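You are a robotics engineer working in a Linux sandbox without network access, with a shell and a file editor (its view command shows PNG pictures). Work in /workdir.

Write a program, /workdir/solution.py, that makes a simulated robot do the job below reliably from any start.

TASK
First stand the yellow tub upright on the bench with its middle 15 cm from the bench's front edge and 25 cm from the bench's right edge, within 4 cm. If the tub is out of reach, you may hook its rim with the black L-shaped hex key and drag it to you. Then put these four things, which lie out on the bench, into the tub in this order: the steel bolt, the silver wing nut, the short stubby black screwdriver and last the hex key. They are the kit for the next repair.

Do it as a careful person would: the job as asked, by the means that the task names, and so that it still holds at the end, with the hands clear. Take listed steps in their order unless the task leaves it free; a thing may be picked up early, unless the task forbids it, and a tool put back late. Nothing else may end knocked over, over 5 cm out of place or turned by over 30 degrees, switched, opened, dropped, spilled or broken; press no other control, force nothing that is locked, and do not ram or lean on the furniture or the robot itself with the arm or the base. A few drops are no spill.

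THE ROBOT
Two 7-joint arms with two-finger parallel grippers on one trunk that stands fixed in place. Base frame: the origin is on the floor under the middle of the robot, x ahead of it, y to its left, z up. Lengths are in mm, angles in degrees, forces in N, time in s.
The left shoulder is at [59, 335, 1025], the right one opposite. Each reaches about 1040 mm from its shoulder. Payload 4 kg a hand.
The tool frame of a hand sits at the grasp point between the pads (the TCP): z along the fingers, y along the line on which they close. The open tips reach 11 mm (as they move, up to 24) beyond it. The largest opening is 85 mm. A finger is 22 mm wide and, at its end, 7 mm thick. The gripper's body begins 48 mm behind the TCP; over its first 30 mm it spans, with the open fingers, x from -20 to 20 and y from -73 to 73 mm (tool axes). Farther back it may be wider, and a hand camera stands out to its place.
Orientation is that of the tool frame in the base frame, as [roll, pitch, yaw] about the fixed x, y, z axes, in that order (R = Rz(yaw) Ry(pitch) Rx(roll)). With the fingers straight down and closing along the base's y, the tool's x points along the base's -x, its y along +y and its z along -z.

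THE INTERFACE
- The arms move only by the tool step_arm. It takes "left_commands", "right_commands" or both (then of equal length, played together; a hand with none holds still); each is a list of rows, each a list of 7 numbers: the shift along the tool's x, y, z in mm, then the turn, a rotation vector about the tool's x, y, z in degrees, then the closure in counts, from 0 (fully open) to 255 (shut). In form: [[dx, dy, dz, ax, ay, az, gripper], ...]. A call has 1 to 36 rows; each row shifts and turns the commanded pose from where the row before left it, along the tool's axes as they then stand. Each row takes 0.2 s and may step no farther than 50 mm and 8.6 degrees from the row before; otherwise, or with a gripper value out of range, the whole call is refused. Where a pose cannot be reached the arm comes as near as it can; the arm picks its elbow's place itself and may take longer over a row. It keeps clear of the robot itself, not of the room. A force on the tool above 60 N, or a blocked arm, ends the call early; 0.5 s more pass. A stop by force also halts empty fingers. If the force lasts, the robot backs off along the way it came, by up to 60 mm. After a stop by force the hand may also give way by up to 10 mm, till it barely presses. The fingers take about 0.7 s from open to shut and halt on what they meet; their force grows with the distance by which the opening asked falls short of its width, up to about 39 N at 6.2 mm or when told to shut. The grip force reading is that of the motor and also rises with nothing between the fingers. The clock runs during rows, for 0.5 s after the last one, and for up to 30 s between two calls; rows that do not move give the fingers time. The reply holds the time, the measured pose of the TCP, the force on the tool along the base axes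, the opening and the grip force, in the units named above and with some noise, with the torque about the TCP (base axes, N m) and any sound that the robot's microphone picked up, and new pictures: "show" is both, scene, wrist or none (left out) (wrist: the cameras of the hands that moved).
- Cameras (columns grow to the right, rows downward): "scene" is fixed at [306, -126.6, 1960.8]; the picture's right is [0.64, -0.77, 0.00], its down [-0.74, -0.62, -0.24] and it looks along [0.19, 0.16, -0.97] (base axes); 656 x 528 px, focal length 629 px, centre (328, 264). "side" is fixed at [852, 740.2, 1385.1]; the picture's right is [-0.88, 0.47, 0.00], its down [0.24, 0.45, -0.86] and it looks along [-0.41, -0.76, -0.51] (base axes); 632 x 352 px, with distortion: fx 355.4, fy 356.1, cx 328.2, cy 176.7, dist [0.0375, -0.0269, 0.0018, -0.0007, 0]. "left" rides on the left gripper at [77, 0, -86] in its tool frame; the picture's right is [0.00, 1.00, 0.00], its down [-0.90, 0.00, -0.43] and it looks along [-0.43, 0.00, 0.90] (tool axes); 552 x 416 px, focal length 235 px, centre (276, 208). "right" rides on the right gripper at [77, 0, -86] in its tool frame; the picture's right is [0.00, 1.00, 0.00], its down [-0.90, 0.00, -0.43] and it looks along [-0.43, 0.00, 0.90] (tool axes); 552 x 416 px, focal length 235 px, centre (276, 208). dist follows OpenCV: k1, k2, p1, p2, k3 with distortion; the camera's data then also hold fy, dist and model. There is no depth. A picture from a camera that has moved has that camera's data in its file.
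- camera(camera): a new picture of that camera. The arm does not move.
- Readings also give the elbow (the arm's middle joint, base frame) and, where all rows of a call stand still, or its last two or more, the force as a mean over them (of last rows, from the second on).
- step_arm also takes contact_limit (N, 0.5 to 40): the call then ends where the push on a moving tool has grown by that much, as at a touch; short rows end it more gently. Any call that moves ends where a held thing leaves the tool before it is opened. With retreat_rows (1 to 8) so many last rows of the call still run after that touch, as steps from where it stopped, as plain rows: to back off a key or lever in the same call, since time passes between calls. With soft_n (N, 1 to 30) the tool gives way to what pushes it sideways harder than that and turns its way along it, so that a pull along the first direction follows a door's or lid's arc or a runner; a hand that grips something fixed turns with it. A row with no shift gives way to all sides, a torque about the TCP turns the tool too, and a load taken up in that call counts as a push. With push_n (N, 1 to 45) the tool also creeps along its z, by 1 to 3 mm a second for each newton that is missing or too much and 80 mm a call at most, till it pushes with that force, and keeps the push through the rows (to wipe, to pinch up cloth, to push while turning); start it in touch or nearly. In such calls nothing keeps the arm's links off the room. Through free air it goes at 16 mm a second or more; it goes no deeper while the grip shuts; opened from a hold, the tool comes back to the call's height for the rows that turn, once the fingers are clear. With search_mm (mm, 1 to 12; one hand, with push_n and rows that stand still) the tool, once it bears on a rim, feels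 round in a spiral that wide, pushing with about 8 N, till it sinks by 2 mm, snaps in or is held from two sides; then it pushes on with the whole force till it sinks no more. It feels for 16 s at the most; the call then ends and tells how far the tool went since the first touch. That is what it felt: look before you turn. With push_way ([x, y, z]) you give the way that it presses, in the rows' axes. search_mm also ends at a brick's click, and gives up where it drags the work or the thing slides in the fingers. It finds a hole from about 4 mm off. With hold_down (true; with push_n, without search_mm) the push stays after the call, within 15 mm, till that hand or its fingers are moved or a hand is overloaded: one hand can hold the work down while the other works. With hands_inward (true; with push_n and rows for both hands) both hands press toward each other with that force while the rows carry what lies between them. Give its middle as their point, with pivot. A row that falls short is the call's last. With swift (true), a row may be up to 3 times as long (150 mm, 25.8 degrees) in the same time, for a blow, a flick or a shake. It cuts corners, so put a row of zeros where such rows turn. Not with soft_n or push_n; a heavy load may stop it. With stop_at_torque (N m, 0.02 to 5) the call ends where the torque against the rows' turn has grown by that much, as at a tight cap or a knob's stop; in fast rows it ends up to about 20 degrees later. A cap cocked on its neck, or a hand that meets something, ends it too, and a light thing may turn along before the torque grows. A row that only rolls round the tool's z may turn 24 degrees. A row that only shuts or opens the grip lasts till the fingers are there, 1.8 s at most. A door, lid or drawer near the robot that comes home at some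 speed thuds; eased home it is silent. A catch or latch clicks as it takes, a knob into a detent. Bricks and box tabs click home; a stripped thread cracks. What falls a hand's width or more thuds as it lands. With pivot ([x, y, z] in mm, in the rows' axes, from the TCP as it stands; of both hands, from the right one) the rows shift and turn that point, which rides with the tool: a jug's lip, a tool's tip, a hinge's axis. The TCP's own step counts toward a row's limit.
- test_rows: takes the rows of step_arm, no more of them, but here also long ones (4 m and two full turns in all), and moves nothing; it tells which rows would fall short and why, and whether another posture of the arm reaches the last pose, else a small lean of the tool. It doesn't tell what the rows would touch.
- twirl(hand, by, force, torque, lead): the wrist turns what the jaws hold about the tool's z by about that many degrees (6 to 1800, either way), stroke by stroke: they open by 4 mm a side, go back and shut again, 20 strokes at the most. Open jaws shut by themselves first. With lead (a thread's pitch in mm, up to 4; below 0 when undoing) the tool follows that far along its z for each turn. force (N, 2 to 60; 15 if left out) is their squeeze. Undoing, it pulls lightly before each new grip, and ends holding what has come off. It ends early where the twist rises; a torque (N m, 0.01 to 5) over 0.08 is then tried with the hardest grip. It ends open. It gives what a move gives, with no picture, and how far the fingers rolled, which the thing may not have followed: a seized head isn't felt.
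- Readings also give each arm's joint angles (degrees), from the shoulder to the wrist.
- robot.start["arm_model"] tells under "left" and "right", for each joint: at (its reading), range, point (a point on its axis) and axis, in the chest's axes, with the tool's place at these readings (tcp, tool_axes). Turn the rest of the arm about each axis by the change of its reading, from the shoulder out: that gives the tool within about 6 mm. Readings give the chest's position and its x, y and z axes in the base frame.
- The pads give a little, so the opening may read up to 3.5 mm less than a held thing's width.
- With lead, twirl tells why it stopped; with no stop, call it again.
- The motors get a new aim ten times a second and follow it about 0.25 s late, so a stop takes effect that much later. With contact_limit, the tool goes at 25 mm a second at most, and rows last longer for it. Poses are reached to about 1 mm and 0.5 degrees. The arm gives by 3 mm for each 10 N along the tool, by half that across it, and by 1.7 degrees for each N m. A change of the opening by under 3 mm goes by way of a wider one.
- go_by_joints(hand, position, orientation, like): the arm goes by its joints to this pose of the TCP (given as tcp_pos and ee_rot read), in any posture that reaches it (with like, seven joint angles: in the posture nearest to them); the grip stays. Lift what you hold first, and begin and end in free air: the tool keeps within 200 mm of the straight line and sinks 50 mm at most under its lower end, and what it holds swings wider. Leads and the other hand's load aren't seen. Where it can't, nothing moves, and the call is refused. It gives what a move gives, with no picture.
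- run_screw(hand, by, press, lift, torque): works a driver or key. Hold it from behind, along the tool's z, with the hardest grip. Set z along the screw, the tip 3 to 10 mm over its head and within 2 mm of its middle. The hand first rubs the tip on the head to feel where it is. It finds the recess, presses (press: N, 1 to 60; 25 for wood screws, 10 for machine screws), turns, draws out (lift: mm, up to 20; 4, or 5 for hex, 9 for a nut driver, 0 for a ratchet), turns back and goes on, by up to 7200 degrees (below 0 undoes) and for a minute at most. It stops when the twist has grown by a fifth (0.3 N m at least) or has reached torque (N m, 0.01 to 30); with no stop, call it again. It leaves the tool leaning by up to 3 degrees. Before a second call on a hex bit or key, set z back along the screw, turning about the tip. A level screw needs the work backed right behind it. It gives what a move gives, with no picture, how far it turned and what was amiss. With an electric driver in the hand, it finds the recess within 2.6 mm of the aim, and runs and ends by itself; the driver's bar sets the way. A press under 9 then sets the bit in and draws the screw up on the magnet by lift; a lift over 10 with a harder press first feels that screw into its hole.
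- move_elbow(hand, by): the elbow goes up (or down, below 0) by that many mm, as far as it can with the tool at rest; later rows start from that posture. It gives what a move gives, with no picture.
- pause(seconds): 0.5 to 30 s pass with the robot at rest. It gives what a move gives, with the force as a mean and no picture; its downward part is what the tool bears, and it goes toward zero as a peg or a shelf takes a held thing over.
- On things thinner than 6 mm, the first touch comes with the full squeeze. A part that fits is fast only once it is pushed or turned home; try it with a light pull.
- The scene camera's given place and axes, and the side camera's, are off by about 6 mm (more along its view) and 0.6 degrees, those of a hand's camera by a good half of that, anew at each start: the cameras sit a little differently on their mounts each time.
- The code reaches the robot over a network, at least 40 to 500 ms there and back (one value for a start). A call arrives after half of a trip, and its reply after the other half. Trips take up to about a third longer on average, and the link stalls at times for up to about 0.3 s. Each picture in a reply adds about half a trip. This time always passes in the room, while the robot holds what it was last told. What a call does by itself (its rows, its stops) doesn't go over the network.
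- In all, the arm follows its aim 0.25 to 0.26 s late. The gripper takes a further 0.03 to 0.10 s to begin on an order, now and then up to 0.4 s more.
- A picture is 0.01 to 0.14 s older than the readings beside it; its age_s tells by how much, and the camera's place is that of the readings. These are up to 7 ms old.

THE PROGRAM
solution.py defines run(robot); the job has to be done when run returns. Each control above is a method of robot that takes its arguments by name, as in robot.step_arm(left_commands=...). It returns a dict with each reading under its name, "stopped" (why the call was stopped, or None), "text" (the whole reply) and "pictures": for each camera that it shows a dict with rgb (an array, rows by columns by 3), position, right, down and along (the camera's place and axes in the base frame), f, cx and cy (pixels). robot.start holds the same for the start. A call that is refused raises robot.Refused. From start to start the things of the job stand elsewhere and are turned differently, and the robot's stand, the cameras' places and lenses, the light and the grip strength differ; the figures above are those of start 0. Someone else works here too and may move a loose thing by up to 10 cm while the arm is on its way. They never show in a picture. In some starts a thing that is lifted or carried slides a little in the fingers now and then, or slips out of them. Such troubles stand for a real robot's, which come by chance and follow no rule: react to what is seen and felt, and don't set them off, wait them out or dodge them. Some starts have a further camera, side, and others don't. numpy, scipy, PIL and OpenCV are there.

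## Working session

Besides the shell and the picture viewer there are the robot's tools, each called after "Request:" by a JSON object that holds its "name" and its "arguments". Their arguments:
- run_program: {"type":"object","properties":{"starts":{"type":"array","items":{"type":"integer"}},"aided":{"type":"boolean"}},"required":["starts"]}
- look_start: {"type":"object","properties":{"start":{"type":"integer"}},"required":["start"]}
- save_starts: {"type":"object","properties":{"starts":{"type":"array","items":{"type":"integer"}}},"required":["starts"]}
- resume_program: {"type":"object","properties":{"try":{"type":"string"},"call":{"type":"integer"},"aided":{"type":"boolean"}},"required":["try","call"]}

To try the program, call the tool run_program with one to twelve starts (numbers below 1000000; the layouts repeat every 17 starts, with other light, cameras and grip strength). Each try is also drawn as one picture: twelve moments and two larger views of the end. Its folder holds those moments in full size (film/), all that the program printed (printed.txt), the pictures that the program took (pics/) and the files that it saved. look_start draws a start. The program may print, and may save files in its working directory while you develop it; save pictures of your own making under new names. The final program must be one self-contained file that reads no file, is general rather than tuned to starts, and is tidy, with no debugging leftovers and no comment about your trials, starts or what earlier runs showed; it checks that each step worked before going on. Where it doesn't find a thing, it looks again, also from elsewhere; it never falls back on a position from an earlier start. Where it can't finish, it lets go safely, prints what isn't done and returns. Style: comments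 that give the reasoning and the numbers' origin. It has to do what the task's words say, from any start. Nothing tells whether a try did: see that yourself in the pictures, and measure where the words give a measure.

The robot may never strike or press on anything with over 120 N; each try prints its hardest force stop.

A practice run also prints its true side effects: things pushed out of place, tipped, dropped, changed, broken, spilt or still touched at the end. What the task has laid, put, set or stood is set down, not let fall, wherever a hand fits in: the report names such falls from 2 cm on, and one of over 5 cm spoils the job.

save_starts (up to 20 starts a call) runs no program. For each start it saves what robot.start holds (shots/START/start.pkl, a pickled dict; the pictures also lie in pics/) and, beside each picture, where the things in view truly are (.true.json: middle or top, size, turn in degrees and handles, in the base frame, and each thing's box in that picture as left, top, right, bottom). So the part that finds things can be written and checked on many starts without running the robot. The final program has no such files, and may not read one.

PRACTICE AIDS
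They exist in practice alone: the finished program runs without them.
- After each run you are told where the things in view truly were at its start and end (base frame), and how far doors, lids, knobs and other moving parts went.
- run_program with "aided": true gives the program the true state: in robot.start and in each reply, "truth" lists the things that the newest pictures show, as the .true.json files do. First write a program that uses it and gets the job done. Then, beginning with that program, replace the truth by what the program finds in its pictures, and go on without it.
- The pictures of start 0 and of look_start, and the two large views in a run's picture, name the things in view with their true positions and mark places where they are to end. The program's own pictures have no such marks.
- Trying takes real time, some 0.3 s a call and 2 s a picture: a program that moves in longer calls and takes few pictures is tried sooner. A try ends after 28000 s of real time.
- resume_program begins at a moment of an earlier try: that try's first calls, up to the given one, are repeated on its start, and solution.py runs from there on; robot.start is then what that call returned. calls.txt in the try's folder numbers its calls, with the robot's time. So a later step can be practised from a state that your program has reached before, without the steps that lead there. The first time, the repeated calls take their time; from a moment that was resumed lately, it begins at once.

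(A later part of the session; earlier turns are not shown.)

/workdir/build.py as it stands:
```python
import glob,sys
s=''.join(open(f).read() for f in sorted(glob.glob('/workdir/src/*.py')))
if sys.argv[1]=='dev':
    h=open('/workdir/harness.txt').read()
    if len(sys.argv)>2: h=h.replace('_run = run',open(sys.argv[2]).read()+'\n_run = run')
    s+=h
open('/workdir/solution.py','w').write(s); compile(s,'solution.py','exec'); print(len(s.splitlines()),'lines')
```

```bash
cd /workdir && cat src/h_job.py
```

```text
# ---------------------------------------------------------------------------------------------- the job

# Points in the bench's frame to look down on; each look covers a square of 340 mm.
CORNER_LOOKS = ((130, 110), (330, 130))
FURTHER_LOOKS = ((370, 350), (150, 350), (150, 600), (370, 600))
WIDE_SEARCH = [(x, y) for y in (30, 240, 460, 680, 900) for x in (60, 250, 440)]
FAR, CLOSE = 330, 235  # the camera's distance for a search, and the least that keeps the hand at travelling height


class Job:
    def __init__(self, robot):
        self.robot = robot
        self.hands = [Hand(robot, side) for side in SHOULDERS]
        self.bench = self.tub = None
        self.scene_offset = np.zeros(3)
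        self.clutter = np.zeros(MAP.shape[:2], np.float32)
        self.contents = np.zeros(TUB_CELLS.shape[:2], bool)
        self.leads = {kind: [] for kind in KIT}  # the best first
        self.failed_grasps = []
        self.tub_stands = False
        self.to_pack = list(KIT)
        self.over_tub = False  # whether the next thing was over the tub when it left the fingers
        self.made_room = False  # whether the tub has been shifted to let the fingers get at the next thing

    def heights(self, clutter):
        """A map of the clutter with the tub and the drawers added."""
        heights = with_tub(clutter, self.tub, self.contents)
        heights[self.bench.to_local(MAP)[..., 0] > DRAWERS] = 400
        return heights

    def park(self, but=None):
        for hand in self.hands:
            if hand is not but:
                hand.park()

    # ------------------------------------------------------------------ looking

    def scene(self):
        view = View(self.robot.camera(camera="scene")["pictures"]["scene"], [TRUNK_PLATE])
        view.eye += self.scene_offset
        return view

    def look_at(self, place, height, span):
        """A view of a place from the hand that suits it best, or None if neither can get there."""
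        options = [(viewpoint(hand.side, at_z(place, BENCH_Z + height), span), hand) for hand in self.hands]
        options = [(found[0] + 2 * hand.parked, found[1], hand) for found, hand in options if found]
        if not options:
            return None
        _, pose, hand = min(options, key=lambda option: option[0])
        self.park(but=hand)
        hand.travel(pose)
        hand.open_to(OPEN)
        view = hand.look()
        if self.bench:
            note_clutter(self.clutter, view, self.bench, place, 0.6 * span)
        return view

    def sweep(self, places):
        """Views from afar of those of some places that are in reach, as (view, place)."""
        return [(view, place) for place in places if (view := self.look_at(place, 0, FAR))]

    def spot_tub(self):
        """The tub as the scene camera sees it, and that view. If the parked hands hide it, they go farther back."""
        self.park()
        tub, misfit = fit_tub(view := self.scene())
        if misfit > 6:  # two of that camera's pixels are 4 mm
            for hand in self.hands:
                hand.travel(replace(hand.pose, x=80, y=hand.pose.y * 1.25, yaw=hand.pose.yaw * 1.8))
            tub, misfit = fit_tub(view := self.scene())
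        if tub is None:
            raise Unfinished("the tub is nowhere to be seen")
        return tub, view

    def survey(self):
        """Finds the bench, the tub and leads to the things.

        The scene camera suggests corners, and a hand's camera tells which one is real and where exactly.
        """
        spotted, scene = self.spot_tub()
        checked = []
        for guess in guess_corners(scene, spotted.xy):
            looks = self.sweep(guess.to_base(CORNER_LOOKS))
            if len(looks) == len(CORNER_LOOKS):
                checked.append((*refine_corner([view for view, _ in looks], guess), looks))
                if checked[-1][1] > 100:  # other edges at the bench's height add up to less than that
                    break
        bench, support, looks = max(checked, key=lambda check: check[1], default=(None, 0, []))
        if support < 60:
            raise Setback("the bench's edges are not clear")
        looks += self.sweep(bench.to_base(FURTHER_LOOKS))
        self.bench, _ = refine_corner([view for view, _ in looks], bench)
        for view, place in looks:
            note_clutter(self.clutter, view, self.bench, place, 0.6 * FAR)
        for kind in KIT:
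            self.note_leads(kind, looks)
        self.tub = spotted
        self.look_into_tub()
        if distance(self.tub.xy, spotted.xy) < 40:  # more would not be the scene camera's error
            self.scene_offset[:2] = self.tub.xy - spotted.xy

    def note_leads(self, kind, looks):
        found = [lead for view, place in looks for lead in leads_in(view, self.bench, kind, place, 170, 2)]
        leads = []
        for lead in sorted(found, key=lambda lead: -lead.margin):
            # From afar a true likeness can be 0.2 short of sure. Parts of other jobs lie under the drawers.
            in_range = lead.margin > -0.25 and self.bench.to_local(lead.frame.xy)[0] < DRAWERS - 70
            if in_range and all(distance(lead.frame.xy, other.frame.xy) > 50 for other in leads):
                leads.append(lead)
        self.leads[kind] = leads[:5]

    def look_into_tub(self):
        """Measures the tub's frame and its contents from above its middle, following it if it was moved."""
        for _ in range(4):
            view = self.look_at(self.tub.xy, TUB_HEIGHT / 2, CLOSE + 15)
            if view is None:
                raise Unfinished("the tub is out of reach")
            tub, misfit = fit_tub(view)
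            if tub is None:
                self.tub, _ = self.spot_tub()
            elif distance(tub.xy, self.tub.xy) > 30 or misfit > 5:  # an upright tub fits within 2 mm
                self.tub = tub
            else:
                self.tub = with_notch_ahead(view, tub)
                self.contents = tub_contents(view, self.tub)
                return
        raise Setback("the tub was not seen standing upright")

    def examine(self, kind, place):
        """The best lead to a thing round a place, seen from right above it; None if that is out of reach."""
        for _ in range(3):
            view = self.look_at(place, kind.plane, CLOSE)
            if view is None:
                return None
            lead = max(leads_in(view, self.bench, kind, place, 120, 1), key=lambda lead: lead.margin)
            if distance(lead.frame.xy, place) < 35 or lead.margin < -0.2:
                break
            place = lead.frame.xy
        lead, = sightings(view, self.bench, lead.kind, lead.frame.xy, 5, like=lead.frame)
        frame = replace(lead.frame, yaw=wing_direction(view, lead.frame)) if lead.kind is NUT else lead.frame
        # Each grasp that has failed there adds to the doubt that it is the thing at all.
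        failures = sum(distance(frame.xy, grasp.position) < 40 for grasp in self.failed_grasps)
        return Lead(lead.likeness - 0.02 * failures, lead.kind, frame)

    def find(self, kind):
        """The best lead to a thing, or None. If none of the old ones is surely it, the whole bench is searched."""
        examined = []
        for afresh in (False, True):
            if afresh:
                self.note_leads(kind, self.sweep(self.bench.to_base(WIDE_SEARCH)))
            while self.leads[kind]:
                lead = self.examine(kind, self.leads[kind].pop(0).frame.xy)
                if lead and lead.margin > 0:
                    return lead
                if lead and lead.margin > -DOUBT:
                    examined.append(lead)
        return max(examined, key=lambda lead: lead.margin, default=None)

    # ------------------------------------------------------------------ handling

    def untried(self, plans):
        """Grasps in order of cost, with those like one that has failed put back."""
        def repeats(grasp):
            return sum(distance(grasp.position, failed.position) < 12 and abs(wrap(grasp.yaw - failed.yaw)) < 30
                       for failed in self.failed_grasps)

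        return sorted((replace(plan, cost=plan.cost + 6 * repeats(plan.grasp)) for plan in plans),
                      key=lambda plan: plan.cost)

    def approach(self, plan, z):
        """Comes down on a grasp as far as z. The opening is set high up, and the lowering stops at a touch."""
        self.park(but=plan.hand)
        self.failed_grasps.append(plan.grasp)  # until it has worked
        plan.hand.travel(plan.grasp.at(TRAVEL_Z))
        plan.hand.open_to(plan.opening)
        if plan.hand.lower(plan.grasp.at(z)) > 4:
            raise Setback("the fingers met something on the way down")

    def move_tub(self):
        """Stands the tub at its goal, first clearing a thing of the kit away if that leaves no room for it."""
        goal = self.bench.to_base(GOAL)
        near = {kind: lead for kind in self.to_pack for lead in self.leads[kind][:1]
                if lead.margin > -2 * DOUBT and distance(lead.frame.xy, goal) < 230}
        things = np.vstack([np.empty((0, 3))] + [lead.frame.to_base(underside(lead.kind)) for lead in near.values()])
        places = tub_places(self.bench, self.clutter, things)
        if not places:
            if not near:
                raise Unfinished("something that is not of the kit lies at the tub's place")
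            return self.fetch(min(near, key=lambda kind: distance(near[kind].frame.xy, goal)), into_tub=False)
        plan = plan_tub(self.untried(tub_grasps(self.hands, self.tub, self.heights(self.clutter))), self.tub, places)
        if plan is None:
            raise Unfinished("no hand can take the tub to its place")
        hand = plan.hand
        self.approach(plan, plan.grasp.z)
        if tub_has_moved(hand.look(), self.tub, 6):
            raise Setback("the tub is no longer where it was")
        hand.grip(plan.load)
        self.failed_grasps.pop()
        held = plan.grasp.frame.to_local(self.tub.xy), self.tub.yaw - plan.grasp.yaw
        try:
            # Held by one wall it hangs askew by 7 mm, and it may slide down by as much as it was lifted before.
            hand.carry(carrying_way(hand, plan.release, self.bench, self.clutter, lift=12, clearance=24))
            hand.set_down(plan.release)
        finally:
            self.tub = Frame(*hand.pose.frame.to_base(held[0]), hand.pose.yaw + held[1])

    def plan_fetch(self, kind, thing, others):
        """The best of the likeliest grasps once the way into the tub is counted in; None if there is no grasp."""
        # If need be the safety margins are given up, and the fingers' sense of touch has to do.
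        for clutter in (others, cv2.erode(others, disc(2))):
            heights = self.heights(clutter)
            grasps = self.untried(thing_grasps(self.hands, kind, thing, heights))
            if grasps:
                return min((with_release(plan, kind, self.tub, heights) for plan in grasps[:8]),
                           key=lambda plan: plan.cost)
        return None

    def pick_up(self, kind, thing, plan):
        """Grips a thing, after a last look from 25 mm above the grasp in case it was moved meanwhile."""
        self.approach(plan, plan.grasp.z + 25)
        view = plan.hand.look()
        here, nearby = (sightings(view, self.bench, kind, thing.xy, half, like=thing)[0].likeness for half in (5, 100))
        if here < max(0.25, 0.75 * nearby):
            raise Setback(f"the {kind.name} is no longer where it was")
        if plan.hand.lower(plan.grasp.at(plan.grasp.z - 1)) > kind.tips[1] - kind.tips[0] + 3:
            raise Setback("the fingers met something on the way down")
        if tub_has_moved(self.scene(), self.tub, 25):
            raise Setback("the tub is no longer where it was")
        plan.hand.grip(plan.load)
        self.failed_grasps.pop()

    def deliver(self, plan, into_tub):
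        """Sets a held thing down in the tub. Failing that it goes back on the bench, to be taken afresh."""
        def carry_to(goal):
            # The lift alone clears the bolt and the nut, in case they are not on the map.
            hand.carry(carrying_way(hand, goal, self.bench, heights, lift=22, clearance=12))

        hand, heights = plan.hand, self.heights(self.clutter)
        try:
            if into_tub and plan.release:
                carry_to(plan.release)
                if tub_has_moved(hand.look(), self.tub, 6):
                    raise Setback("the tub is no longer where it was")
                hand.set_down(plan.release, plan.highest)
        finally:
            if hand.load:
                spot = free_spot(hand, self.bench, heights)
                carry_to(spot)
                hand.set_down(spot)

    def fetch(self, kind, into_tub=True):
        """Takes a thing from the bench into the tub, or else to a place that suits that better."""
        lead = self.find(kind)
        if lead is None and self.over_tub and into_tub:
            return self.tick_off()  # it lies under or on what was in the tub before
        self.over_tub = False
        if lead is None:
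            raise Unfinished(f"the {kind.name} is nowhere to be seen")
        self.leads[kind].insert(0, lead)
        others = without(self.clutter, lead.kind, lead.frame)
        plan = self.plan_fetch(lead.kind, lead.frame, others)
        if plan is None and not self.made_room:
            self.made_room = True
            return self.move_tub()
        if plan is None:
            raise Unfinished(f"there is no room for the fingers at the {kind.name}")
        self.pick_up(lead.kind, lead.frame, plan)
        self.clutter, self.made_room = others, False
        try:
            self.deliver(plan, into_tub)
        finally:
            last_held = plan.hand.pose.frame
            self.leads[kind].insert(0, replace(lead, frame=last_held))
            self.over_tub = into_tub and (np.abs(self.tub.to_local(last_held.xy)) < TUB_OUTSIDE + 20).all()

    # ------------------------------------------------------------------ the loop

    def tick_off(self):
        print(f"The {self.to_pack.pop(0).name} is in the tub.")
        self.over_tub = False

    def step(self):
        """Looks at the tub, does the first thing that is still open, and tells whether all is done."""
        if self.tub is None:
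            self.survey()
        else:
            covered = self.contents.sum()
            self.look_into_tub()
            if self.over_tub and self.contents.sum() - covered > self.to_pack[0].area:
                self.tick_off()
        self.tub_stands = distance(self.tub.xy, self.bench.to_base(GOAL)) < GOAL_SLACK
        if not self.tub_stands:
            self.move_tub()
        elif self.to_pack:
            self.fetch(self.to_pack[0])
        else:
            self.park()
            return not tub_has_moved(self.scene(), self.tub, 25)
        return False

    def let_go(self):
        for hand in self.hands:
            hand.let_go()

    def run(self):
        for _ in range(30):  # six steps are needed; the rest is for setbacks
            try:
                self.let_go()
                if self.step():
                    return
            except Setback as setback:
                print(f"Looking again, because {setback}.")
        raise Unfinished("there were too many setbacks")


def run(robot):
    job = Job(robot)
    try:
        job.run()
        print("The tub stands at its place with the kit in it.")
    except (Unfinished, robot.Refused) as reason:
        open_steps = ["standing the tub"] * (not job.tub_stands) + [f"packing the {kind.name}" for kind in job.to_pack]
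        print(f"Not done, because {reason}: {', '.join(open_steps) or 'the last check'}.")
        for finish in (job.let_go, job.park):
            try:
                finish()
            except (Setback, robot.Refused) as setback:
                print(f"While clearing the hands, {setback}.")
```

```bash
cd /workdir && python3 build.py dev && ls runs | tail -5
```

```text
1508 lines
014_start20
014_start22
014_start24
014_start28
014_start31
```

Request:
{"name": "run_program", "arguments": {"starts": [35,36,37,38,39,41], "aided": true}}

```text
start 35: the program ran to its end; ended at 359 s after 156 calls; force stops 0; side effects: none; picture: runs/015_start35/film.png
truly, at the start (base frame, mm): parts tub middle [758.0, -255.0, 835.0], turned 86.0 degrees; work bench top [700.0, 550.0, 800.0], turned -90.0 degrees; bolt middle [483.0, 80.0, 809.0], turned -100.0 degrees; wing nut middle [543.0, 227.0, 810.0], turned -64.0 degrees; stubby screwdriver middle [426.0, -202.0, 816.0], turned 103.0 degrees; large hex key middle [418.0, 348.0, 804.0], turned -60.0 degrees
truly, at the end (base frame, mm): parts tub middle [466.0, -57.0, 835.0], turned 80.0 degrees; work bench top [700.0, 550.0, 800.0], turned -90.0 degrees; bolt middle [517.0, -64.0, 813.0], turned -122.0 degrees; wing nut middle [491.0, -51.0, 816.0], turned -63.0 degrees; stubby screwdriver middle [446.0, -60.0, 821.0], turned 18.0 degrees; large hex key middle [482.0, -40.0, 817.0], turned -48.0 degrees; heater lead middle [645.0, 622.0, 805.0]; thermostat middle [670.0, 550.0, 828.0], turned -90.0 degrees; notebook middle [460.0, 950.0, 806.0], turned 0.0 degrees
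truly, parts that move: fan rotor turns from 0 (shut) to 360 (open) degrees: -0 at the start, -0 to -0 on the way, -0 at the end; fan lock ring turns from 0 (shut) to 360 (open) degrees: 360 at the start, 360 to 360 on the way, 360 at the end; bottom right small parts cabinet drawer slides from 0 (shut) to 125 (open) mm: 0 at the start, 0 to 0 on the way, 0 at the end; sensor housing slides from 0 (shut) to 0 (open) mm: 0 at the start, 0 to 0 on the way, 0 at the end; heater lock ring turns from 0 (shut) to 360 (open) degrees: 0 at the start, 0 to 0 on the way, 0 at the end; power button slides from 0 (shut) to 1 (open) mm: -0 at the start, -0 to -0 on the way, -0 at the end; settings button slides from 0 (shut) to 1 (open) mm: -0 at the start, -0 to -0 on the way, -0 at the end; down arrow button slides from 0 (shut) to 1 (open) mm: -0 at the start, -0 to -0 on the way, -0 at the end
The bolt is in the tub.
Looking again, because the wing nut is no longer where it was.
The wing nut is in the tub.
The screwdriver is in the tub.
The hex key is in the tub.
The tub stands at its place with the kit in it.

start 36: the program ran to its end; ended at 318 s after 137 calls; force stops 0; side effects: none; picture: runs/015_start36/film.png
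truly, at the start (base frame, mm): parts tub middle [746.0, -235.0, 835.0], turned -91.0 degrees; work bench top [700.0, 550.0, 800.0], turned -90.0 degrees; bolt middle [574.0, 198.0, 809.0], turned -86.0 degrees; wing nut middle [386.0, 238.0, 810.0], turned 133.0 degrees; stubby screwdriver middle [458.0, -216.0, 816.0], turned -34.0 degrees; large hex key middle [454.0, 154.0, 804.0], turned 28.0 degrees; fan plug middle [616.0, 264.0, 807.0], turned 11.0 degrees; fan lock ring middle [615.0, 275.0, 808.0], turned to 360.0 degrees (shut 0.0, open 360.0); fan lead middle [732.0, 68.0, 802.0]
truly, at the end (base frame, mm): parts tub middle [459.0, -57.0, 835.0], turned -90.0 degrees; work bench top [700.0, 550.0, 800.0], turned -90.0 degrees; bolt middle [402.0, -50.0, 813.0], turned -86.0 degrees; wing nut middle [431.0, -61.0, 815.0], turned 126.0 degrees; stubby screwdriver middle [472.0, -51.0, 821.0], turned -159.0 degrees; large hex key middle [450.0, -43.0, 817.0], turned -40.0 degrees; heater lead middle [645.0, 622.0, 805.0]; thermostat middle [670.0, 550.0, 828.0], turned -90.0 degrees; heater plug middle [664.0, 487.0, 832.0], turned 104.0 degrees; notebook middle [460.0, 950.0, 806.0], turned 0.0 degrees
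truly, parts that move: fan lock ring turns from 0 (shut) to 360 (open) degrees: 360 at the start, 360 to 360 on the way, 360 at the end; heater lock ring turns from 0 (shut) to 360 (open) degrees: 0 at the start, 0 to 0 on the way, 0 at the end; fan rotor turns from 0 (shut) to 360 (open) degrees: -0 at the start, -0 to -0 on the way, -0 at the end; bottom right small parts cabinet drawer slides from 0 (shut) to 125 (open) mm: 0 at the start, 0 to 0 on the way, 0 at the end; third right small parts cabinet drawer slides from 0 (shut) to 125 (open) mm: 0 at the start, 0 to 0 on the way, 0 at the end; sensor housing slides from 0 (shut) to 0 (open) mm: 0 at the start, 0 to 0 on the way, 0 at the end; unit button slides from 0 (shut) to 2 (open) mm: -0 at the start, -0 to -0 on the way, -0 at the end; power button slides from 0 (shut) to 1 (open) mm: -0 at the start, -0 to -0 on the way, -0 at the end
The bolt is in the tub.
The wing nut is in the tub.
The screwdriver is in the tub.
The hex key is in the tub.
The tub stands at its place with the kit in it.

start 37: the program ran to its end; ended at 350 s after 151 calls; force stops 0; side effects: none; picture: runs/015_start37/film.png
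truly, at the start (base frame, mm): parts tub middle [775.0, -203.0, 835.0], turned -90.0 degrees; bolt middle [564.0, 97.0, 809.0], turned 107.0 degrees; wing nut middle [408.0, 294.0, 810.0], turned -143.0 degrees; stubby screwdriver middle [396.0, -235.0, 816.0], turned 86.0 degrees; large hex key middle [586.0, 232.0, 804.0], turned -134.0 degrees; fan plug middle [666.0, 264.0, 807.0], turned 11.0 degrees; fan lock ring middle [665.0, 275.0, 808.0], turned to 360.0 degrees (shut 0.0, open 360.0); pencil middle [703.0, -62.0, 804.0], turned -4.0 degrees; fan lead middle [782.0, 68.0, 802.0]
truly, at the end (base frame, mm): parts tub middle [509.0, -53.0, 835.0], turned -90.0 degrees; bolt middle [459.0, -53.0, 813.0], turned 110.0 degrees; wing nut middle [471.0, -49.0, 812.0], turned 146.0 degrees; stubby screwdriver middle [529.0, -49.0, 820.0], turned -156.0 degrees; large hex key middle [508.0, -79.0, 812.0], turned 162.0 degrees; heater lead middle [695.0, 622.0, 805.0]
truly, parts that move: fan lock ring turns from 0 (shut) to 360 (open) degrees: 360 at the start, 360 to 360 on the way, 360 at the end; fan rotor turns from 0 (shut) to 360 (open) degrees: -0 at the start, -0 to -0 on the way, -0 at the end; bottom third small parts cabinet drawer slides from 0 (shut) to 125 (open) mm: 0 at the start, 0 to 0 on the way, 0 at the end; bottom right small parts cabinet drawer slides from 0 (shut) to 125 (open) mm: 0 at the start, 0 to 0 on the way, 0 at the end; third third small parts cabinet drawer slides from 0 (shut) to 125 (open) mm: 0 at the start, 0 to 0 on the way, 0 at the end; third right small parts cabinet drawer slides from 0 (shut) to 125 (open) mm: 0 at the start, 0 to 0 on the way, 0 at the end; bottom left small parts cabinet drawer slides from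 0 (shut) to 125 (open) mm: 0 at the start, 0 to 0 on the way, 0 at the end; heater lock ring turns from 0 (shut) to 360 (open) degrees: 0 at the start, 0 to 0 on the way, 0 at the end
Looking again, because the fingers halted at 0.0 mm instead of 3 mm.
Looking again, because the load slipped out of the fingers.
The bolt is in the tub.
The wing nut is in the tub.
The screwdriver is in the tub.
The hex key is in the tub.
The tub stands at its place with the kit in it.

start 38: the program ran to its end; ended at 374 s after 154 calls; force stops 0; side effects: none; picture: runs/015_start38/film.png
truly, at the start (base frame, mm): parts tub middle [779.0, -201.0, 835.0], turned -61.0 degrees; bolt middle [421.0, 212.0, 809.0], turned -47.0 degrees; wing nut middle [554.0, 188.0, 810.0], turned -27.0 degrees; stubby screwdriver middle [519.0, -253.0, 816.0], turned 39.0 degrees; large hex key middle [578.0, 314.0, 804.0], turned -124.0 degrees
truly, at the end (base frame, mm): parts tub middle [507.0, -50.0, 835.0], turned -60.0 degrees; bolt middle [456.0, -73.0, 813.0], turned -63.0 degrees; wing nut middle [476.0, -62.0, 815.0], turned -82.0 degrees; stubby screwdriver middle [528.0, -37.0, 820.0], turned -97.0 degrees; large hex key middle [516.0, -67.0, 823.0], turned -180.0 degrees; heater lead middle [695.0, 622.0, 805.0]
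truly, parts that move: fan rotor turns from 0 (shut) to 360 (open) degrees: -0 at the start, -0 to -0 on the way, -0 at the end; fan lock ring turns from 0 (shut) to 360 (open) degrees: 360 at the start, 360 to 360 on the way, 360 at the end; bottom third small parts cabinet drawer slides from 0 (shut) to 125 (open) mm: 0 at the start, 0 to 0 on the way, 0 at the end; bottom right small parts cabinet drawer slides from 0 (shut) to 125 (open) mm: 0 at the start, 0 to 0 on the way, 0 at the end; third third small parts cabinet drawer slides from 0 (shut) to 125 (open) mm: 0 at the start, 0 to 0 on the way, 0 at the end; third right small parts cabinet drawer slides from 0 (shut) to 125 (open) mm: 0 at the start, 0 to 0 on the way, 0 at the end; sensor housing slides from 0 (shut) to 0 (open) mm: 0 at the start, 0 to 0 on the way, 0 at the end; unit button slides from 0 (shut) to 2 (open) mm: -0 at the start, -0 to -0 on the way, -0 at the end
The bolt is in the tub.
The wing nut is in the tub.
Looking again, because the screwdriver is no longer where it was.
The screwdriver is in the tub.
The hex key is in the tub.
The tub stands at its place with the kit in it.

start 39: the program ran to its end; ended at 317 s after 128 calls; force stops 0; side effects: none; picture: runs/015_start39/film.png
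truly, at the start (base frame, mm): parts tub middle [686.0, -190.0, 835.0], turned -8.0 degrees; bolt middle [619.0, 224.0, 809.0], turned 21.0 degrees; wing nut middle [536.0, 418.0, 810.0], turned 32.0 degrees; stubby screwdriver middle [452.0, -216.0, 816.0], turned -117.0 degrees; large hex key middle [459.0, 183.0, 804.0], turned 177.0 degrees; fan plug middle [716.0, 264.0, 807.0], turned 11.0 degrees; fan lock ring middle [715.0, 275.0, 808.0], turned to 360.0 degrees (shut 0.0, open 360.0)
truly, at the end (base frame, mm): parts tub middle [561.0, -50.0, 835.0], turned -20.0 degrees; bolt middle [544.0, -101.0, 813.0], turned -20.0 degrees; wing nut middle [544.0, -71.0, 814.0], turned -20.0 degrees; stubby screwdriver middle [577.0, -42.0, 822.0], turned -135.0 degrees; large hex key middle [567.0, -45.0, 812.0], turned -111.0 degrees
truly, parts that move: fan lock ring turns from 0 (shut) to 360 (open) degrees: 360 at the start, 360 to 360 on the way, 360 at the end; fan rotor turns from 0 (shut) to 360 (open) degrees: -0 at the start, -0 to -0 on the way, -0 at the end; power button slides from 0 (shut) to 1 (open) mm: -0 at the start, -0 to -0 on the way, -0 at the end; settings button slides from 0 (shut) to 1 (open) mm: -0 at the start, -0 to -0 on the way, -0 at the end; sensor housing slides from 0 (shut) to 0 (open) mm: 0 at the start, 0 to 0 on the way, 0 at the end; unit button slides from 0 (shut) to 2 (open) mm: -0 at the start, -0 to -0 on the way, -0 at the end; heater lock ring turns from 0 (shut) to 360 (open) degrees: 0 at the start, 0 to 0 on the way, 0 at the end; down arrow button slides from 0 (shut) to 1 (open) mm: -0 at the start, -0 to -0 on the way, -0 at the end
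The bolt is in the tub.
The wing nut is in the tub.
The screwdriver is in the tub.
The hex key is in the tub.
The tub stands at its place with the kit in it.

start 41: the program ran to its end; ended at 343 s after 156 calls; force stops 0; side effects: none; picture: runs/015_start41/film.png
truly, at the start (base frame, mm): parts tub middle [756.0, -230.0, 835.0], turned -90.0 degrees; bolt middle [520.0, 213.0, 809.0], turned -75.0 degrees; wing nut middle [386.0, 127.0, 810.0], turned -61.0 degrees; stubby screwdriver middle [399.0, -286.0, 816.0], turned 170.0 degrees; large hex key middle [599.0, 80.0, 804.0], turned -114.0 degrees; fan plug middle [666.0, 214.0, 807.0], turned 11.0 degrees; fan lock ring middle [665.0, 225.0, 808.0], turned to 360.0 degrees (shut 0.0, open 360.0); pencil middle [696.0, -112.0, 804.0], turned -4.0 degrees; fan lead middle [782.0, 18.0, 802.0]
truly, at the end (base frame, mm): parts tub middle [503.0, -100.0, 835.0], turned -91.0 degrees; bolt middle [444.0, -97.0, 813.0], turned -79.0 degrees; wing nut middle [470.0, -86.0, 815.0], turned -70.0 degrees; stubby screwdriver middle [516.0, -91.0, 820.0], turned -161.0 degrees; large hex key middle [494.0, -123.0, 811.0], turned 163.0 degrees
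truly, parts that move: fan lock ring turns from 0 (shut) to 360 (open) degrees: 360 at the start, 360 to 360 on the way, 360 at the end; fan rotor turns from 0 (shut) to 360 (open) degrees: -0 at the start, -0 to -0 on the way, -0 at the end; bottom right small parts cabinet drawer slides from 0 (shut) to 125 (open) mm: 0 at the start, 0 to 0 on the way, 0 at the end; bottom third small parts cabinet drawer slides from 0 (shut) to 125 (open) mm: 0 at the start, 0 to 0 on the way, 0 at the end; third right small parts cabinet drawer slides from 0 (shut) to 125 (open) mm: 0 at the start, 0 to 0 on the way, 0 at the end; third third small parts cabinet drawer slides from 0 (shut) to 125 (open) mm: 0 at the start, 0 to 0 on the way, 0 at the end; heater lock ring turns from 0 (shut) to 360 (open) degrees: 0 at the start, 0 to 0 on the way, 0 at the end; unit button slides from 0 (shut) to 2 (open) mm: -0 at the start, -0 to -0 on the way, -0 at the end
The bolt is in the tub.
The wing nut is in the tub.
Looking again, because the load slipped out of the fingers.
The screwdriver is in the tub.
The hex key is in the tub.
The tub stands at its place with the kit in it.
```

```bash
cd /workdir && python3 sum2.py runs/015*
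```

```text
===== runs/015_start35 [' 358.8 real 828.6893615722656 cpu 122.655578186']
 corner [F(310,-299,0) 128]; corner [F(308,-297,-0) 101]; bolt 0.86/0.45; wing 0.82/0.62t; scre 0.75/0.52; hex 0.84/0.54; tub(mis 1.30 A0 ERR 1.1 -0 at [449 44]);
89.7 MOVE_TUB: plan 12.9 r lean 0,0 w3/36 dz 0; mv 2.5; grip 3.8; way 14 12x22; low@8.5; tub(mis 1.28 A0 ERR 1.0 1 at [156 240]);
118.4 FETCH BOLT: ex 0.86  ERR bolt [4.3 -0.88] 1; plan 10.7 r lean 0,0 w10/30 dz 4; low 0.56/0.56; mv 2.9; grip 9.4; way 11 22x3/82x8; mv 3.2; low@3.9; tub(mis 1.40 A582 ERR 0.7 -0 at [156 241]); IN;
158.8 FETCH WING NUT: ex 0.86  ERR wing nut [-0.88 -0.81] 1; plan 16.8 l lean 0,0 w12.5/32.5 dz 4; low 0.02/0.23; ##  the wing nut is no longer where it was.; tub(mis 1.33 A511 ERR 1.9 -1 at [155 240]);
195.6 FETCH WING NUT: ex 0.81  ERR wing nut [-0.09 -1.25] -1; plan 16.7 l lean 0,0 w12.5/32.5 dz 4; low@2.2; low 0.68/0.68; mv 3.8; grip 12.4; way 6 22x16/40x1/82x6; mv 2.3; low@2.2; tub(mis 1.31 A793 ERR 1.8 -1 at [155 240]); IN;
249.7 FETCH SCREWDRIVER: ex 0.73  ERR screwdriver [2.1 0.65] -1; plan 24.0 r lean 0,0 w6/26 dz 18; low 0.41/0.45; mv 3.8; grip 6.2; way 15 22x7/79x2/82x5; mv 2.1; tub(mis 1.27 A2323 ERR 0.9 -0 at [156 240]); IN;
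298.4 FETCH HEX KEY: ex 0.94  ERR hex key [0.23 -1.24] 0; plan 20.0 l lean 0,0 w8.5/28.5 dz 22; low 0.84/0.83; mv 2.9; grip 8.6; way 44 22x16/28x1/44x1/82x6; mv 2.0; low@15.7; low@14.5; tub(mis 1.35 A3027 ERR 2.2 -1 at [155 240]); IN; UNWIND; mv 4.1; ## The tub stands at its place with the kit in it.;
===== runs/015_start36 [' 317.5 real 754.5901639461517 cpu 111.110796149']
 UNWIND; corner [F(309,-303,-1) 130]; corner [F(311,-305,0) 55]; bolt 0.79/0.42; wing 0.80/0.69t; scre 0.73/0.55; hex 0.81/0.63; tub(mis 1.26 A0 ERR 1.6 0 at [436 70]);
92.8 MOVE_TUB: plan 5.2 r lean 0,0 w3/36 dz 0; mv 1.45; grip 3.1; way 10 12x21; low@7.8; tub(mis 1.47 A0 ERR 2.0 -0 at [151 249]);
120.6 FETCH BOLT: ex 0.78  ERR bolt [5.3 0.64] 0; plan 10.7 l lean 0,0 w10/30 dz 4; low 0.75/0.75; mv 5.4; grip 9.6; way 12 22x11/82x8; mv 0.55; low@2.9; tub(mis 1.15 A738 ERR 0.8 -0 at [147 249]); IN;
170.7 FETCH WING NUT: ex 0.83  ERR wing nut [0.38 0.97] 2; plan 14.4 l lean 0,0 w12.5/32.5 dz 4; low 0.71/0.71; mv 4.7; grip 12.3; way 7 22x5/29x1/30x6/42x1/82x6; mv 0.71; low@3.7; tub(mis 1.02 A1051 ERR 0.6 -0 at [147 249]); IN;
215.2 FETCH SCREWDRIVER: ex 0.82  ERR screwdriver [-0.20 0.23] -2; plan 26.7 r lean 0,0 w6/26 dz 16; low 0.71/0.71; mv 4.9; grip 5.9; way 4 22x7/82x11; mv 2.4; tub(mis 1.57 A2414 ERR 2.3 -0 at [149 249]); IN;
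265.5 FETCH HEX KEY: ex 0.91  ERR hex key [-0.29 0.15] 0; plan 22.0 l lean 12,0 w8.5/28.5 dz 22; low 0.45/0.47; mv 5.0; grip 8.6; way 0 22x5/35x1/43x1/82x6; mv 1.12; tub(mis 1.12 A3092 ERR 0.9 -0 at [147 249]); IN; mv 4.8; ## The tub stands at its place with the kit in it.;
===== runs/015_start37 [' 349.1 real 772.7212347984314 cpu 111.519809169']
 corner [F(363,-304,0) 141]; corner [F(361,-302,0) 91]; bolt 0.87/0.43; wing 0.74/0.68t; scre 0.60/0.46; hex 0.83/0.63; tub(mis 1.50 A0 ERR 1.4 0 at [416 99]);
86.0 MOVE_TUB: plan 6.3 r lean 10,0 w3/36 dz 0; mv -5.1; ##  the fingers halted at 0.0 mm instead of 3 mm.; tub(mis 1.49 A0 ERR 1.1 0 at [370 175]);
108.5 MOVE_TUB: plan 5.5 r lean 0,0 w3/36 dz 0; mv 0.31; grip 3.0; way 0 42x14; ##  the load slipped out of the fingers.; tub(mis 1.65 A0 ERR 0.7 -0 at [366 174]);
127.5 MOVE_TUB: plan 5.5 r lean 0,0 w3/36 dz 0; mv 0.75; grip 3.2; way 0 42x14; low@6.7; tub(mis 1.43 A0 ERR 1.4 -0 at [150 248]);
155.0 FETCH BOLT: ex 0.85  ERR bolt [1.22 1.10] 1; plan 11.2 l lean 0,0 w10/30 dz 4; low 0.61/0.62; mv 0.27; grip 9.4; way 25 22x5/82x7; mv 0.90; low@5.3; tub(mis 1.41 A623 ERR 0.4 -0 at [149 250]); IN;
201.9 FETCH WING NUT: ex 0.88  ERR wing nut [0.59 -0.88] -1; plan 15.5 l lean 0,0 w12.5/32.5 dz 4; low 0.73/0.73; mv 0.56; grip 12.5; way 30 22x20/43x1/82x5; mv 1.13; low@2.4; tub(mis 1.35 A889 ERR 0.2 -0 at [149 249]); IN;
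247.8 FETCH SCREWDRIVER: ex 0.71  ERR screwdriver [3.2 0.18] -2; plan 25.8 r lean 0,0 w6/26 dz 18; low 0.68/0.68; mv 0.18; grip 6.2; way 25 22x9/33x1/41x1/82x6; mv 1.24; tub(mis 1.41 A2515 ERR 1.5 0 at [149 248]); IN;
296.3 FETCH HEX KEY: ex 0.96  ERR hex key [0.03 0.98] 0; plan 21.3 l lean 0,0 w8.5/28.5 dz 23; low 0.87/0.87; mv 0.39; grip 9.1; way 18 22x11/28x1/82x7; mv 1.27; tub(mis 1.38 A2916 ERR 0.3 -0 at [149 249]); IN; mv 0.63; ## The tub stands at its place with the kit in it.;
===== runs/015_start38 [' 373.7 real 829.603385925293 cpu 116.652033593']
 corner [F(363,-302,0) 162]; corner [F(359,-300,0) 74]; bolt 0.73/0.45; wing 0.74/0.69t; scre 0.69/0.40; hex 0.71/0.57; tub(mis 1.80 A0 ERR 2.0 -0 at [422 99]);
92.1 MOVE_TUB: plan 6.4 r lean 10,0 w3/36 dz 0; mv 2.2; grip 3.2; way 35 12x20; low@8.9; tub(mis 1.37 A0 ERR 1.2 -0 at [150 251]);
123.2 FETCH BOLT: ex 0.73  ERR bolt [3.7 0.96] 0; plan 9.3 l lean 0,0 w10/30 dz 4; low 0.60/0.60; mv 2.4; grip 9.6; way 6 22x11/82x7; mv 0.70; low@2.5; tub(mis 1.21 A545 ERR 0.4 -0 at [148 250]); IN;
177.4 FETCH WING NUT: ex 0.74  ERR wing nut [-1.24 -0.14] 0; plan 15.1 l lean 0,0 w12.5/32.5 dz 4; low 0.68/0.67; mv 2.8; grip 12.4; way 43 22x10/81x1/82x6; mv 1.14; low@3.2; tub(mis 1.25 A807 ERR 0.6 -0 at [148 251]); IN;
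224.4 FETCH SCREWDRIVER: ex 0.71  ERR screwdriver [1.06 0.81] -2; plan 29.8 r lean 12,0 w6/26 dz 15; low 0.00/0.71; ##  the screwdriver is no longer where it was.; tub(mis 1.30 A897 ERR 2.0 -0 at [150 250]);
260.3 FETCH SCREWDRIVER: ex 0.75  ERR screwdriver [1.89 -0.59] -0; plan 29.5 r lean 0,12 w6/26 dz 11; low 0.54/0.55; mv 2.6; grip 5.9; way 0 22x5/30x1/82x14; mv 2.5; tub(mis 1.38 A2459 ERR 1.3 0 at [149 251]); IN;
312.9 FETCH HEX KEY: ex 0.91  ERR hex key [0.03 -0.99] -0; plan 19.9 l lean 0,0 w8.5/28.5 dz 22; low 0.83/0.83; mv 2.4; grip 9.0; way 51 22x15/26x1/40x1/82x7; mv 0.90; tub(mis 1.22 A3132 ERR 1.3 0 at [148 252]); IN; mv 2.8; ## The tub stands at its place with the kit in it.;
===== runs/015_start39 [' 316.4 real 716.8649065494537 cpu 108.418747624']
 corner [F(406,-293,-0) 119]; corner [F(412,-297,0) 83]; bolt 0.78/0.39; wing 0.77/0.74t; scre 0.64/0.40; hex 0.67/0.53; tub(mis 2.0 A0 ERR 1.9 -0 at [274 109]);
89.2 MOVE_TUB: plan 5.5 r lean 0,0 w3/36 dz 0; mv 1.09; grip 3.2; way 57 12x8/42x7; low@5.5; tub(mis 1.74 A0 ERR 1.7 0 at [150 249]);
119.0 FETCH BOLT: ex 0.80  ERR bolt [3.2 2.0] 2; plan 11.1 l lean 0,0 w10/30 dz 4; low 0.79/0.79; mv 4.1; grip 9.7; way 10 22x8/33x1/42x1/82x11; mv 1.55; low@2.9; tub(mis 1.43 A558 ERR 1.3 0 at [150 247]); IN;
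168.9 FETCH WING NUT: ex 0.76  ERR wing nut [1.23 0.47] 1; plan 15.8 l lean 0,0 w12.5/32.5 dz 4; low 0.69/0.69; mv 3.6; grip 12.4; way 46 22x19/37x1/44x1/82x9; mv 0.90; low@2.6; tub(mis 1.42 A834 ERR 1.6 0 at [151 247]); IN;
218.2 FETCH SCREWDRIVER: ex 0.73  ERR screwdriver [2.4 0.18] -2; plan 24.4 r lean 0,0 w6/26 dz 18; low 0.68/0.68; mv 3.6; grip 6.0; way 0 22x3/82x11; mv 0.95; tub(mis 1.79 A2356 ERR 1.7 0 at [150 248]); IN;
267.8 FETCH HEX KEY: ex 0.85  ERR hex key [-1.90 0.33] 0; plan 22.7 r lean 0,0 w8.5/28.5 dz 23; low 0.84/0.84; mv 2.5; grip 8.8; way 17 22x7/28x1/40x1/82x8; mv 1.30; tub(mis 1.76 A3083 ERR 1.9 0 at [150 248]); IN; mv 2.8; ## The tub stands at its place with the kit in it.;
===== runs/015_start41 [' 342.6 real 808.2970442771912 cpu 119.296261197']
 corner [F(354,-348,-0) 104]; corner [F(356,-348,-0) 99]; bolt 0.84/0.44; wing 0.72/0.68t; scre 0.77/0.58; hex 0.91/0.58; tub(mis 1.42 A0 ERR 0.7 0 at [400 119]);
92.0 MOVE_TUB: plan 5.3 r lean 0,0 w3/36 dz 0; mv 2.7; grip 3.2; way 82 12x20; low@13.6; low@13.5; tub(mis 1.31 A0 ERR 0.8 0 at [149 249]);
120.8 FETCH BOLT: ex 0.79  ERR bolt [4.9 -0.62] 2; plan 10.5 l lean 0,0 w10/30 dz 4; low 0.61/0.60; mv 1.78; grip 9.7; way 10 22x13/82x7; mv 1.12; low@4.1; tub(mis 1.66 A596 ERR 0.6 1 at [145 248]); IN;
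171.4 FETCH WING NUT: ex 0.75  ERR wing nut [0.16 -0.57] 4; plan 14.6 l lean 0,0 w12.5/32.5 dz 4; low 0.66/0.66; mv 1.97; grip 12.4; way 7 22x8/43x1/82x7; mv 1.41; low@2.4; tub(mis 1.60 A860 ERR 0.5 1 at [146 248]); IN;
215.3 FETCH SCREWDRIVER: ex 0.76  ERR screwdriver [3.1 -0.16] -0; plan 21.6 r lean 0,0 w6/26 dz 16; low 0.73/0.73; mv 2.2; grip 5.8; way 37 22x7/32x1/82x7; !!stopped in row 9 (right hand): the held thing left the tool; the commanded pose is now the measured one']; ##  the load slipped out of the fingers.; tub(mis 1.26 A921 ERR 0.3 0 at [146 249]);
254.3 FETCH SCREWDRIVER: ex 0.82  ERR screwdriver [2.7 0.46] 2 tilt 22; plan 21.7 r lean 0,0 w6/26 dz 16; low 0.73/0.72; mv 1.80; grip 5.9; way 0 22x2/23x1/36x1/82x7; mv 0.71; tub(mis 1.15 A2369 ERR 0.4 0 at [145 249]); IN;
298.3 FETCH HEX KEY: ex 0.93  ERR hex key [-0.25 -0.58] 0; plan 21.9 r lean 0,0 w8.5/28.5 dz 22; low 0.84/0.84; mv -0.15; grip 8.9; way 21 22x7/82x8; mv 1.05; tub(mis 1.24 A2664 ERR 0.2 0 at [146 249]); IN; mv 1.80; ## The tub stands at its place with the kit in it.;
```

View /workdir/runs/015_start37/film.png

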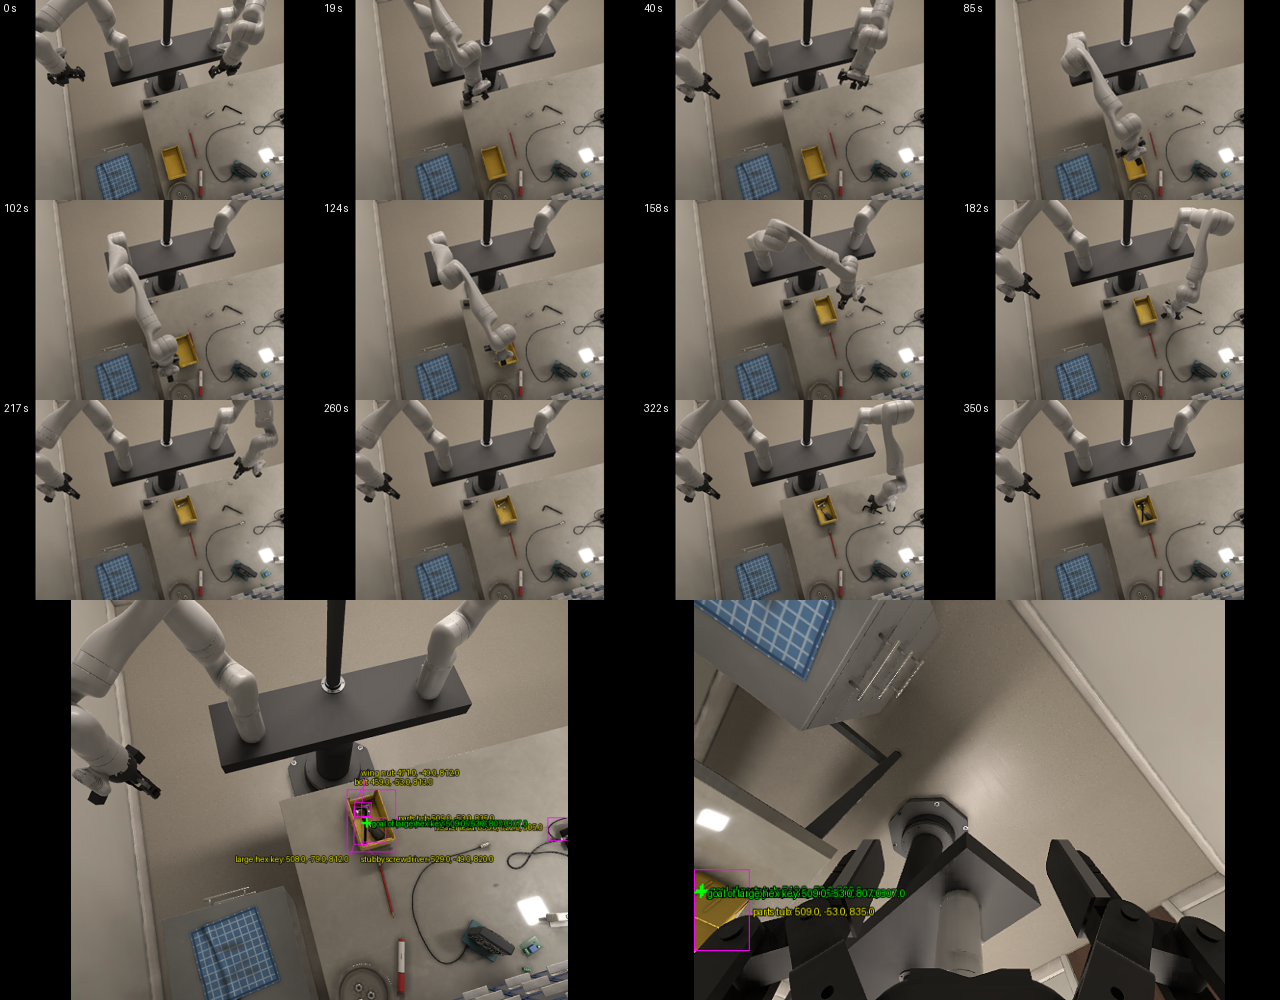

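```bash
cd /workdir && sed -n '/move_tub/,/fetch bolt/p' runs/015_start37/log.txt | head -60; cat pk.py; cat hook_drop.py
```

```text
  86.0 move_tub 
  86.0   plan_tub [74] F(776,-204,-180) [36] => Plan(6.3 right P(776,-251,863.9|0,10,0) open 36 w 3 -> P(510,-100,863.9|0,10,0)) 
  95.7       TRUTH parts tub [730, -127, 835] -89.0 tilt 0 [800.0, 870.0]
  95.7   lower right P(776,-251,863.9|0,10,0) => -0.91 P(775,-250,863.0|0,10,0) w 36.3 F [0.8, 0.6, -0.1]
  95.7       pic 11 right
  95.7   tub_has_moved F(776,-204,-180) 6 => False n 202 [-50 -38 -5.1]
  99.4 ## Looking again, because the fingers halted at 0.0 mm instead of 3 mm.
 101.5 look_into_tub 
 106.3       pic 12 right
 106.3   fit_tub  => [F(731,-128,-179) 0.91] 
 108.5       pic 13 right
 108.5   fit_tub  => [F(731,-128,1) 1.49] 
 108.5   look_into_tub  => 1.49 F(731,-128,-179) area 0 ERR 1.1 0 at [370 175]
 108.5 move_tub 
 108.5   plan_tub [100] F(731,-128,-179) [36] => Plan(5.5 right P(707,-176,864.0|1,0,0) open 36 w 3 -> P(486,-100,864.0|0,0,0)) 
 116.6   lower right P(707,-176,864.0|1,0,0) => 0.80 P(707,-175,864.8|1,-0,0) w 36.5 F [-0.7, 0.2, 0.3]
 116.6       pic 14 right
 116.6   tub_has_moved F(731,-128,-179) 6 => False n 335 [-0.22 0.02 0.31]
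 118.6   grip right Load(3) => None P(707,-174,866.7|1,0,1) w 3.0 F [-0.2, 1.1, 2.0]
 118.6   carrying_way right P(486,-100,864.0|0,0,0) F(361,-302,0) => [14] WAY bend 0 lifts 42x14
 120.7       TRUTH parts tub [726, -128, 835] -88.0 tilt 0 [800.0, 870.0]
 120.7 ## Looking again, because the load slipped out of the fingers.
 123.8 look_into_tub 
 127.5       pic 15 right
 127.5   fit_tub  => [F(727,-128,-178) 1.65] 
 127.5   look_into_tub  => 1.65 F(727,-128,-178) area 0 ERR 0.7 -0 at [366 174]
 127.5 move_tub 
 127.5   plan_tub [110] F(727,-128,-178) [36] => Plan(5.5 right P(703,-176,864.0|2,0,0) open 36 w 3 -> P(486,-100,864.0|0,0,0)) 
 135.3   lower right P(703,-176,864.0|2,0,0) => 0.30 P(703,-177,864.3|1,-0,-0) w 36.3 F [0.4, -0.4, -0.1]
 135.3       pic 16 right
 135.3   tub_has_moved F(727,-128,-178) 6 => False n 324 [0.17 0.43 0.75]
 137.3   grip right Load(3) => None P(704,-176,866.3|1,-0,1) w 3.2 F [-0.9, 1.2, 2.4]
 137.3   carrying_way right P(486,-100,864.0|0,0,0) F(361,-302,0) => [14] WAY bend 0 lifts 42x14
 139.4       TRUTH parts tub [726, -128, 872] -89.0 tilt 3 [834.0, 910.0]
 143.1       TRUTH parts tub [509, -53, 875] -90.0 tilt 2 [838.0, 912.0]
 143.1   carry right [14] => None P(485,-100,905.9|0,0,0) w 2.9 F [0.1, -0.1, -1.2]
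 143.1 set_down right P(486,-100,864.0|0,0,0)
 145.7       TRUTH parts tub [509, -53, 837] -90.0 tilt 2 [800.0, 873.0]
 145.7       REPLY ['touch']
 145.7   lower right P(486,-100,861.0|0,0,0) => 6.7 P(485,-100,867.7|0,-0,0) w 2.9 F [-0.6, -0.2, -0.5]
 149.5   set_down  => None P(486,-99,935.8|0,-0,-0) w 13.9 F [1.0, -0.4, 0.5]
 149.5   move_tub  => None 
 149.5 look_into_tub 
 155.0       pic 17 right
 155.0   fit_tub  => [F(510,-54,-0) 1.43] 
 155.0   look_into_tub  => 1.43 F(510,-54,180) area 0 ERR 1.4 -0 at [150 248]
 155.0 fetch bolt
import sys,pickle,cv2,numpy as np
out,n,sc=sys.argv[1],int(sys.argv[2]),float(sys.argv[3]); ims=[]
for a in sys.argv[4:]:
    run,idx=a.split(':'); D=pickle.load(open('runs/'+run+'/data.pkl','rb'))
    for i in map(int,idx.split(',')):
        im=cv2.resize(D[i]['pic']['rgb'][:,:,::-1],(int(552*sc),int(416*sc)),interpolation=cv2.INTER_AREA)
        cv2.putText(im,f"{run.split('start')[-1]}:{i} {D[i]['label']}",(5,16),0,0.5,(0,0,255),1); ims.append(im)
while len(ims)%n: ims.append(ims[0]*0)
cv2.imwrite(out,np.vstack([np.hstack(ims[i:i+n]) for i in range(0,len(ims),n)]))
_CORN=[(310,-300)]*3+[(360,-300)]*2+[(410,-300),(410,-250),(360,-350),(360,-350),(360,-300),(410,-300),(310,-300),(360,-350),(410,-300),(360,-250),(360,-350),(78,-502)]
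def run(robot):
    J = Job(robot); J.park(); J.scene()
    rng = np.random.default_rng(int(robot.start['left_tcp_pos'][0]))
    t = _S['now']['parts tub']; J.tub = Frame(*t['centre'][:2], t['yaw'] - 90)
    cs = sorted(set(_CORN)); g = guess_corners(J.scene(), J.tub.xy)
    c = min(((distance(c, f.xy), c) for c in cs for f in g))[1]; J.bench = Frame(*c, -45 if c[0] == 78 else 0)
    goal = J.bench.to_base(GOAL)
    for name, kind, n in (('wing nut', NUT, 7), ('bolt', BOLT, 2)):
      for i in range(n):
        t = _S['now'].get(name)
        if t is None: break
        J.look_at(np.array(t['centre'][:2]), 10, CLOSE); t = _S['now'][name]
        f = Frame(*t['centre'][:2], t['yaw']); side = kind is NUT and t['tilt'] > 20
        k = replace(kind, grips=(Grip(0, 0, 0, 16),)) if side else replace(kind, grips=kind.grips[:1])
        G = thing_grasps(J.hands, k, f, J.heights(without(J.clutter, kind, f)) * 0)
        if not G: break
        p = G[0]; h = p.hand
        J.approach(p, p.grasp.z); h.open_to(0); _log('GRIP', name, 'tilt', t['tilt'], 'w', h.width)
        if h.width < 3: h.open_to(30); h.withdraw(); continue
        h.load = p.load; lift = rng.choice([22, 22, 40, 82])
        a = rng.uniform(0, 360); start = goal - 50 * unit(a) + rng.uniform(-20, 20, 2) + (0 if kind is NUT else J.bench.axes[1] * 60)
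        yaw = heading(start - SHOULDERS[h.side][:2]) + rng.uniform(-60, 60)
        try:
            h.move([h.pose.at(930)]); _log('HELD', name, _S['now'][name]['tilt'], 'w', h.width)
            h.move([Pose(*start, 930, yaw), Pose(*start, p.grasp.z + lift, yaw, rng.choice([0, 0, 25]))])
        except Setback: _log('SLIPPED'); h.let_go(); continue
        d = h.pose.rotation.inv().apply([*(25 * unit(a)), 0]); h.load = None
        h.reading = robot.step_arm(**{h.side + '_commands': [[*map(float, d), 0, 0, 0, 255 if j < 1 else 120] for j in range(4)] + [[0, 0, 0, 0, 0, 0, 120]] * 3}); h.closure = 120
        h.withdraw(); J.look_at(goal, 10, FAR) if i == 0 else None
        t = _S['now'][name]; _log('DROP', name, lift, 'tilt', t['tilt'], t['centre'], 'rolled', _f(Frame(*start, a).to_local(t['centre'][:2])))
        if t['tilt'] > 20 or kind is BOLT:
            _S['label'] = 'drop'
            for j in range(3):
                c = np.array(t['centre'][:2]) + rng.uniform(-1, 1, 2) * (25, 25, 90)[j]
                _, pose = viewpoint(h.side, at_z(c, 810), (CLOSE, CLOSE, FAR)[j]); sight = CAMERA + (CLOSE, CLOSE, FAR)[j] * np.array([-0.208, 0, 0.978])
                q = replace(pose, yaw=pose.yaw + rng.uniform(-70, 70)).with_point_at(sight, at_z(c, 810)); q = q.at(max(q.z, TRAVEL_Z))
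                h.travel(q if in_reach(h.side, q) else pose); h.open_to(OPEN); h.look()
            _S['label'] = ''
```

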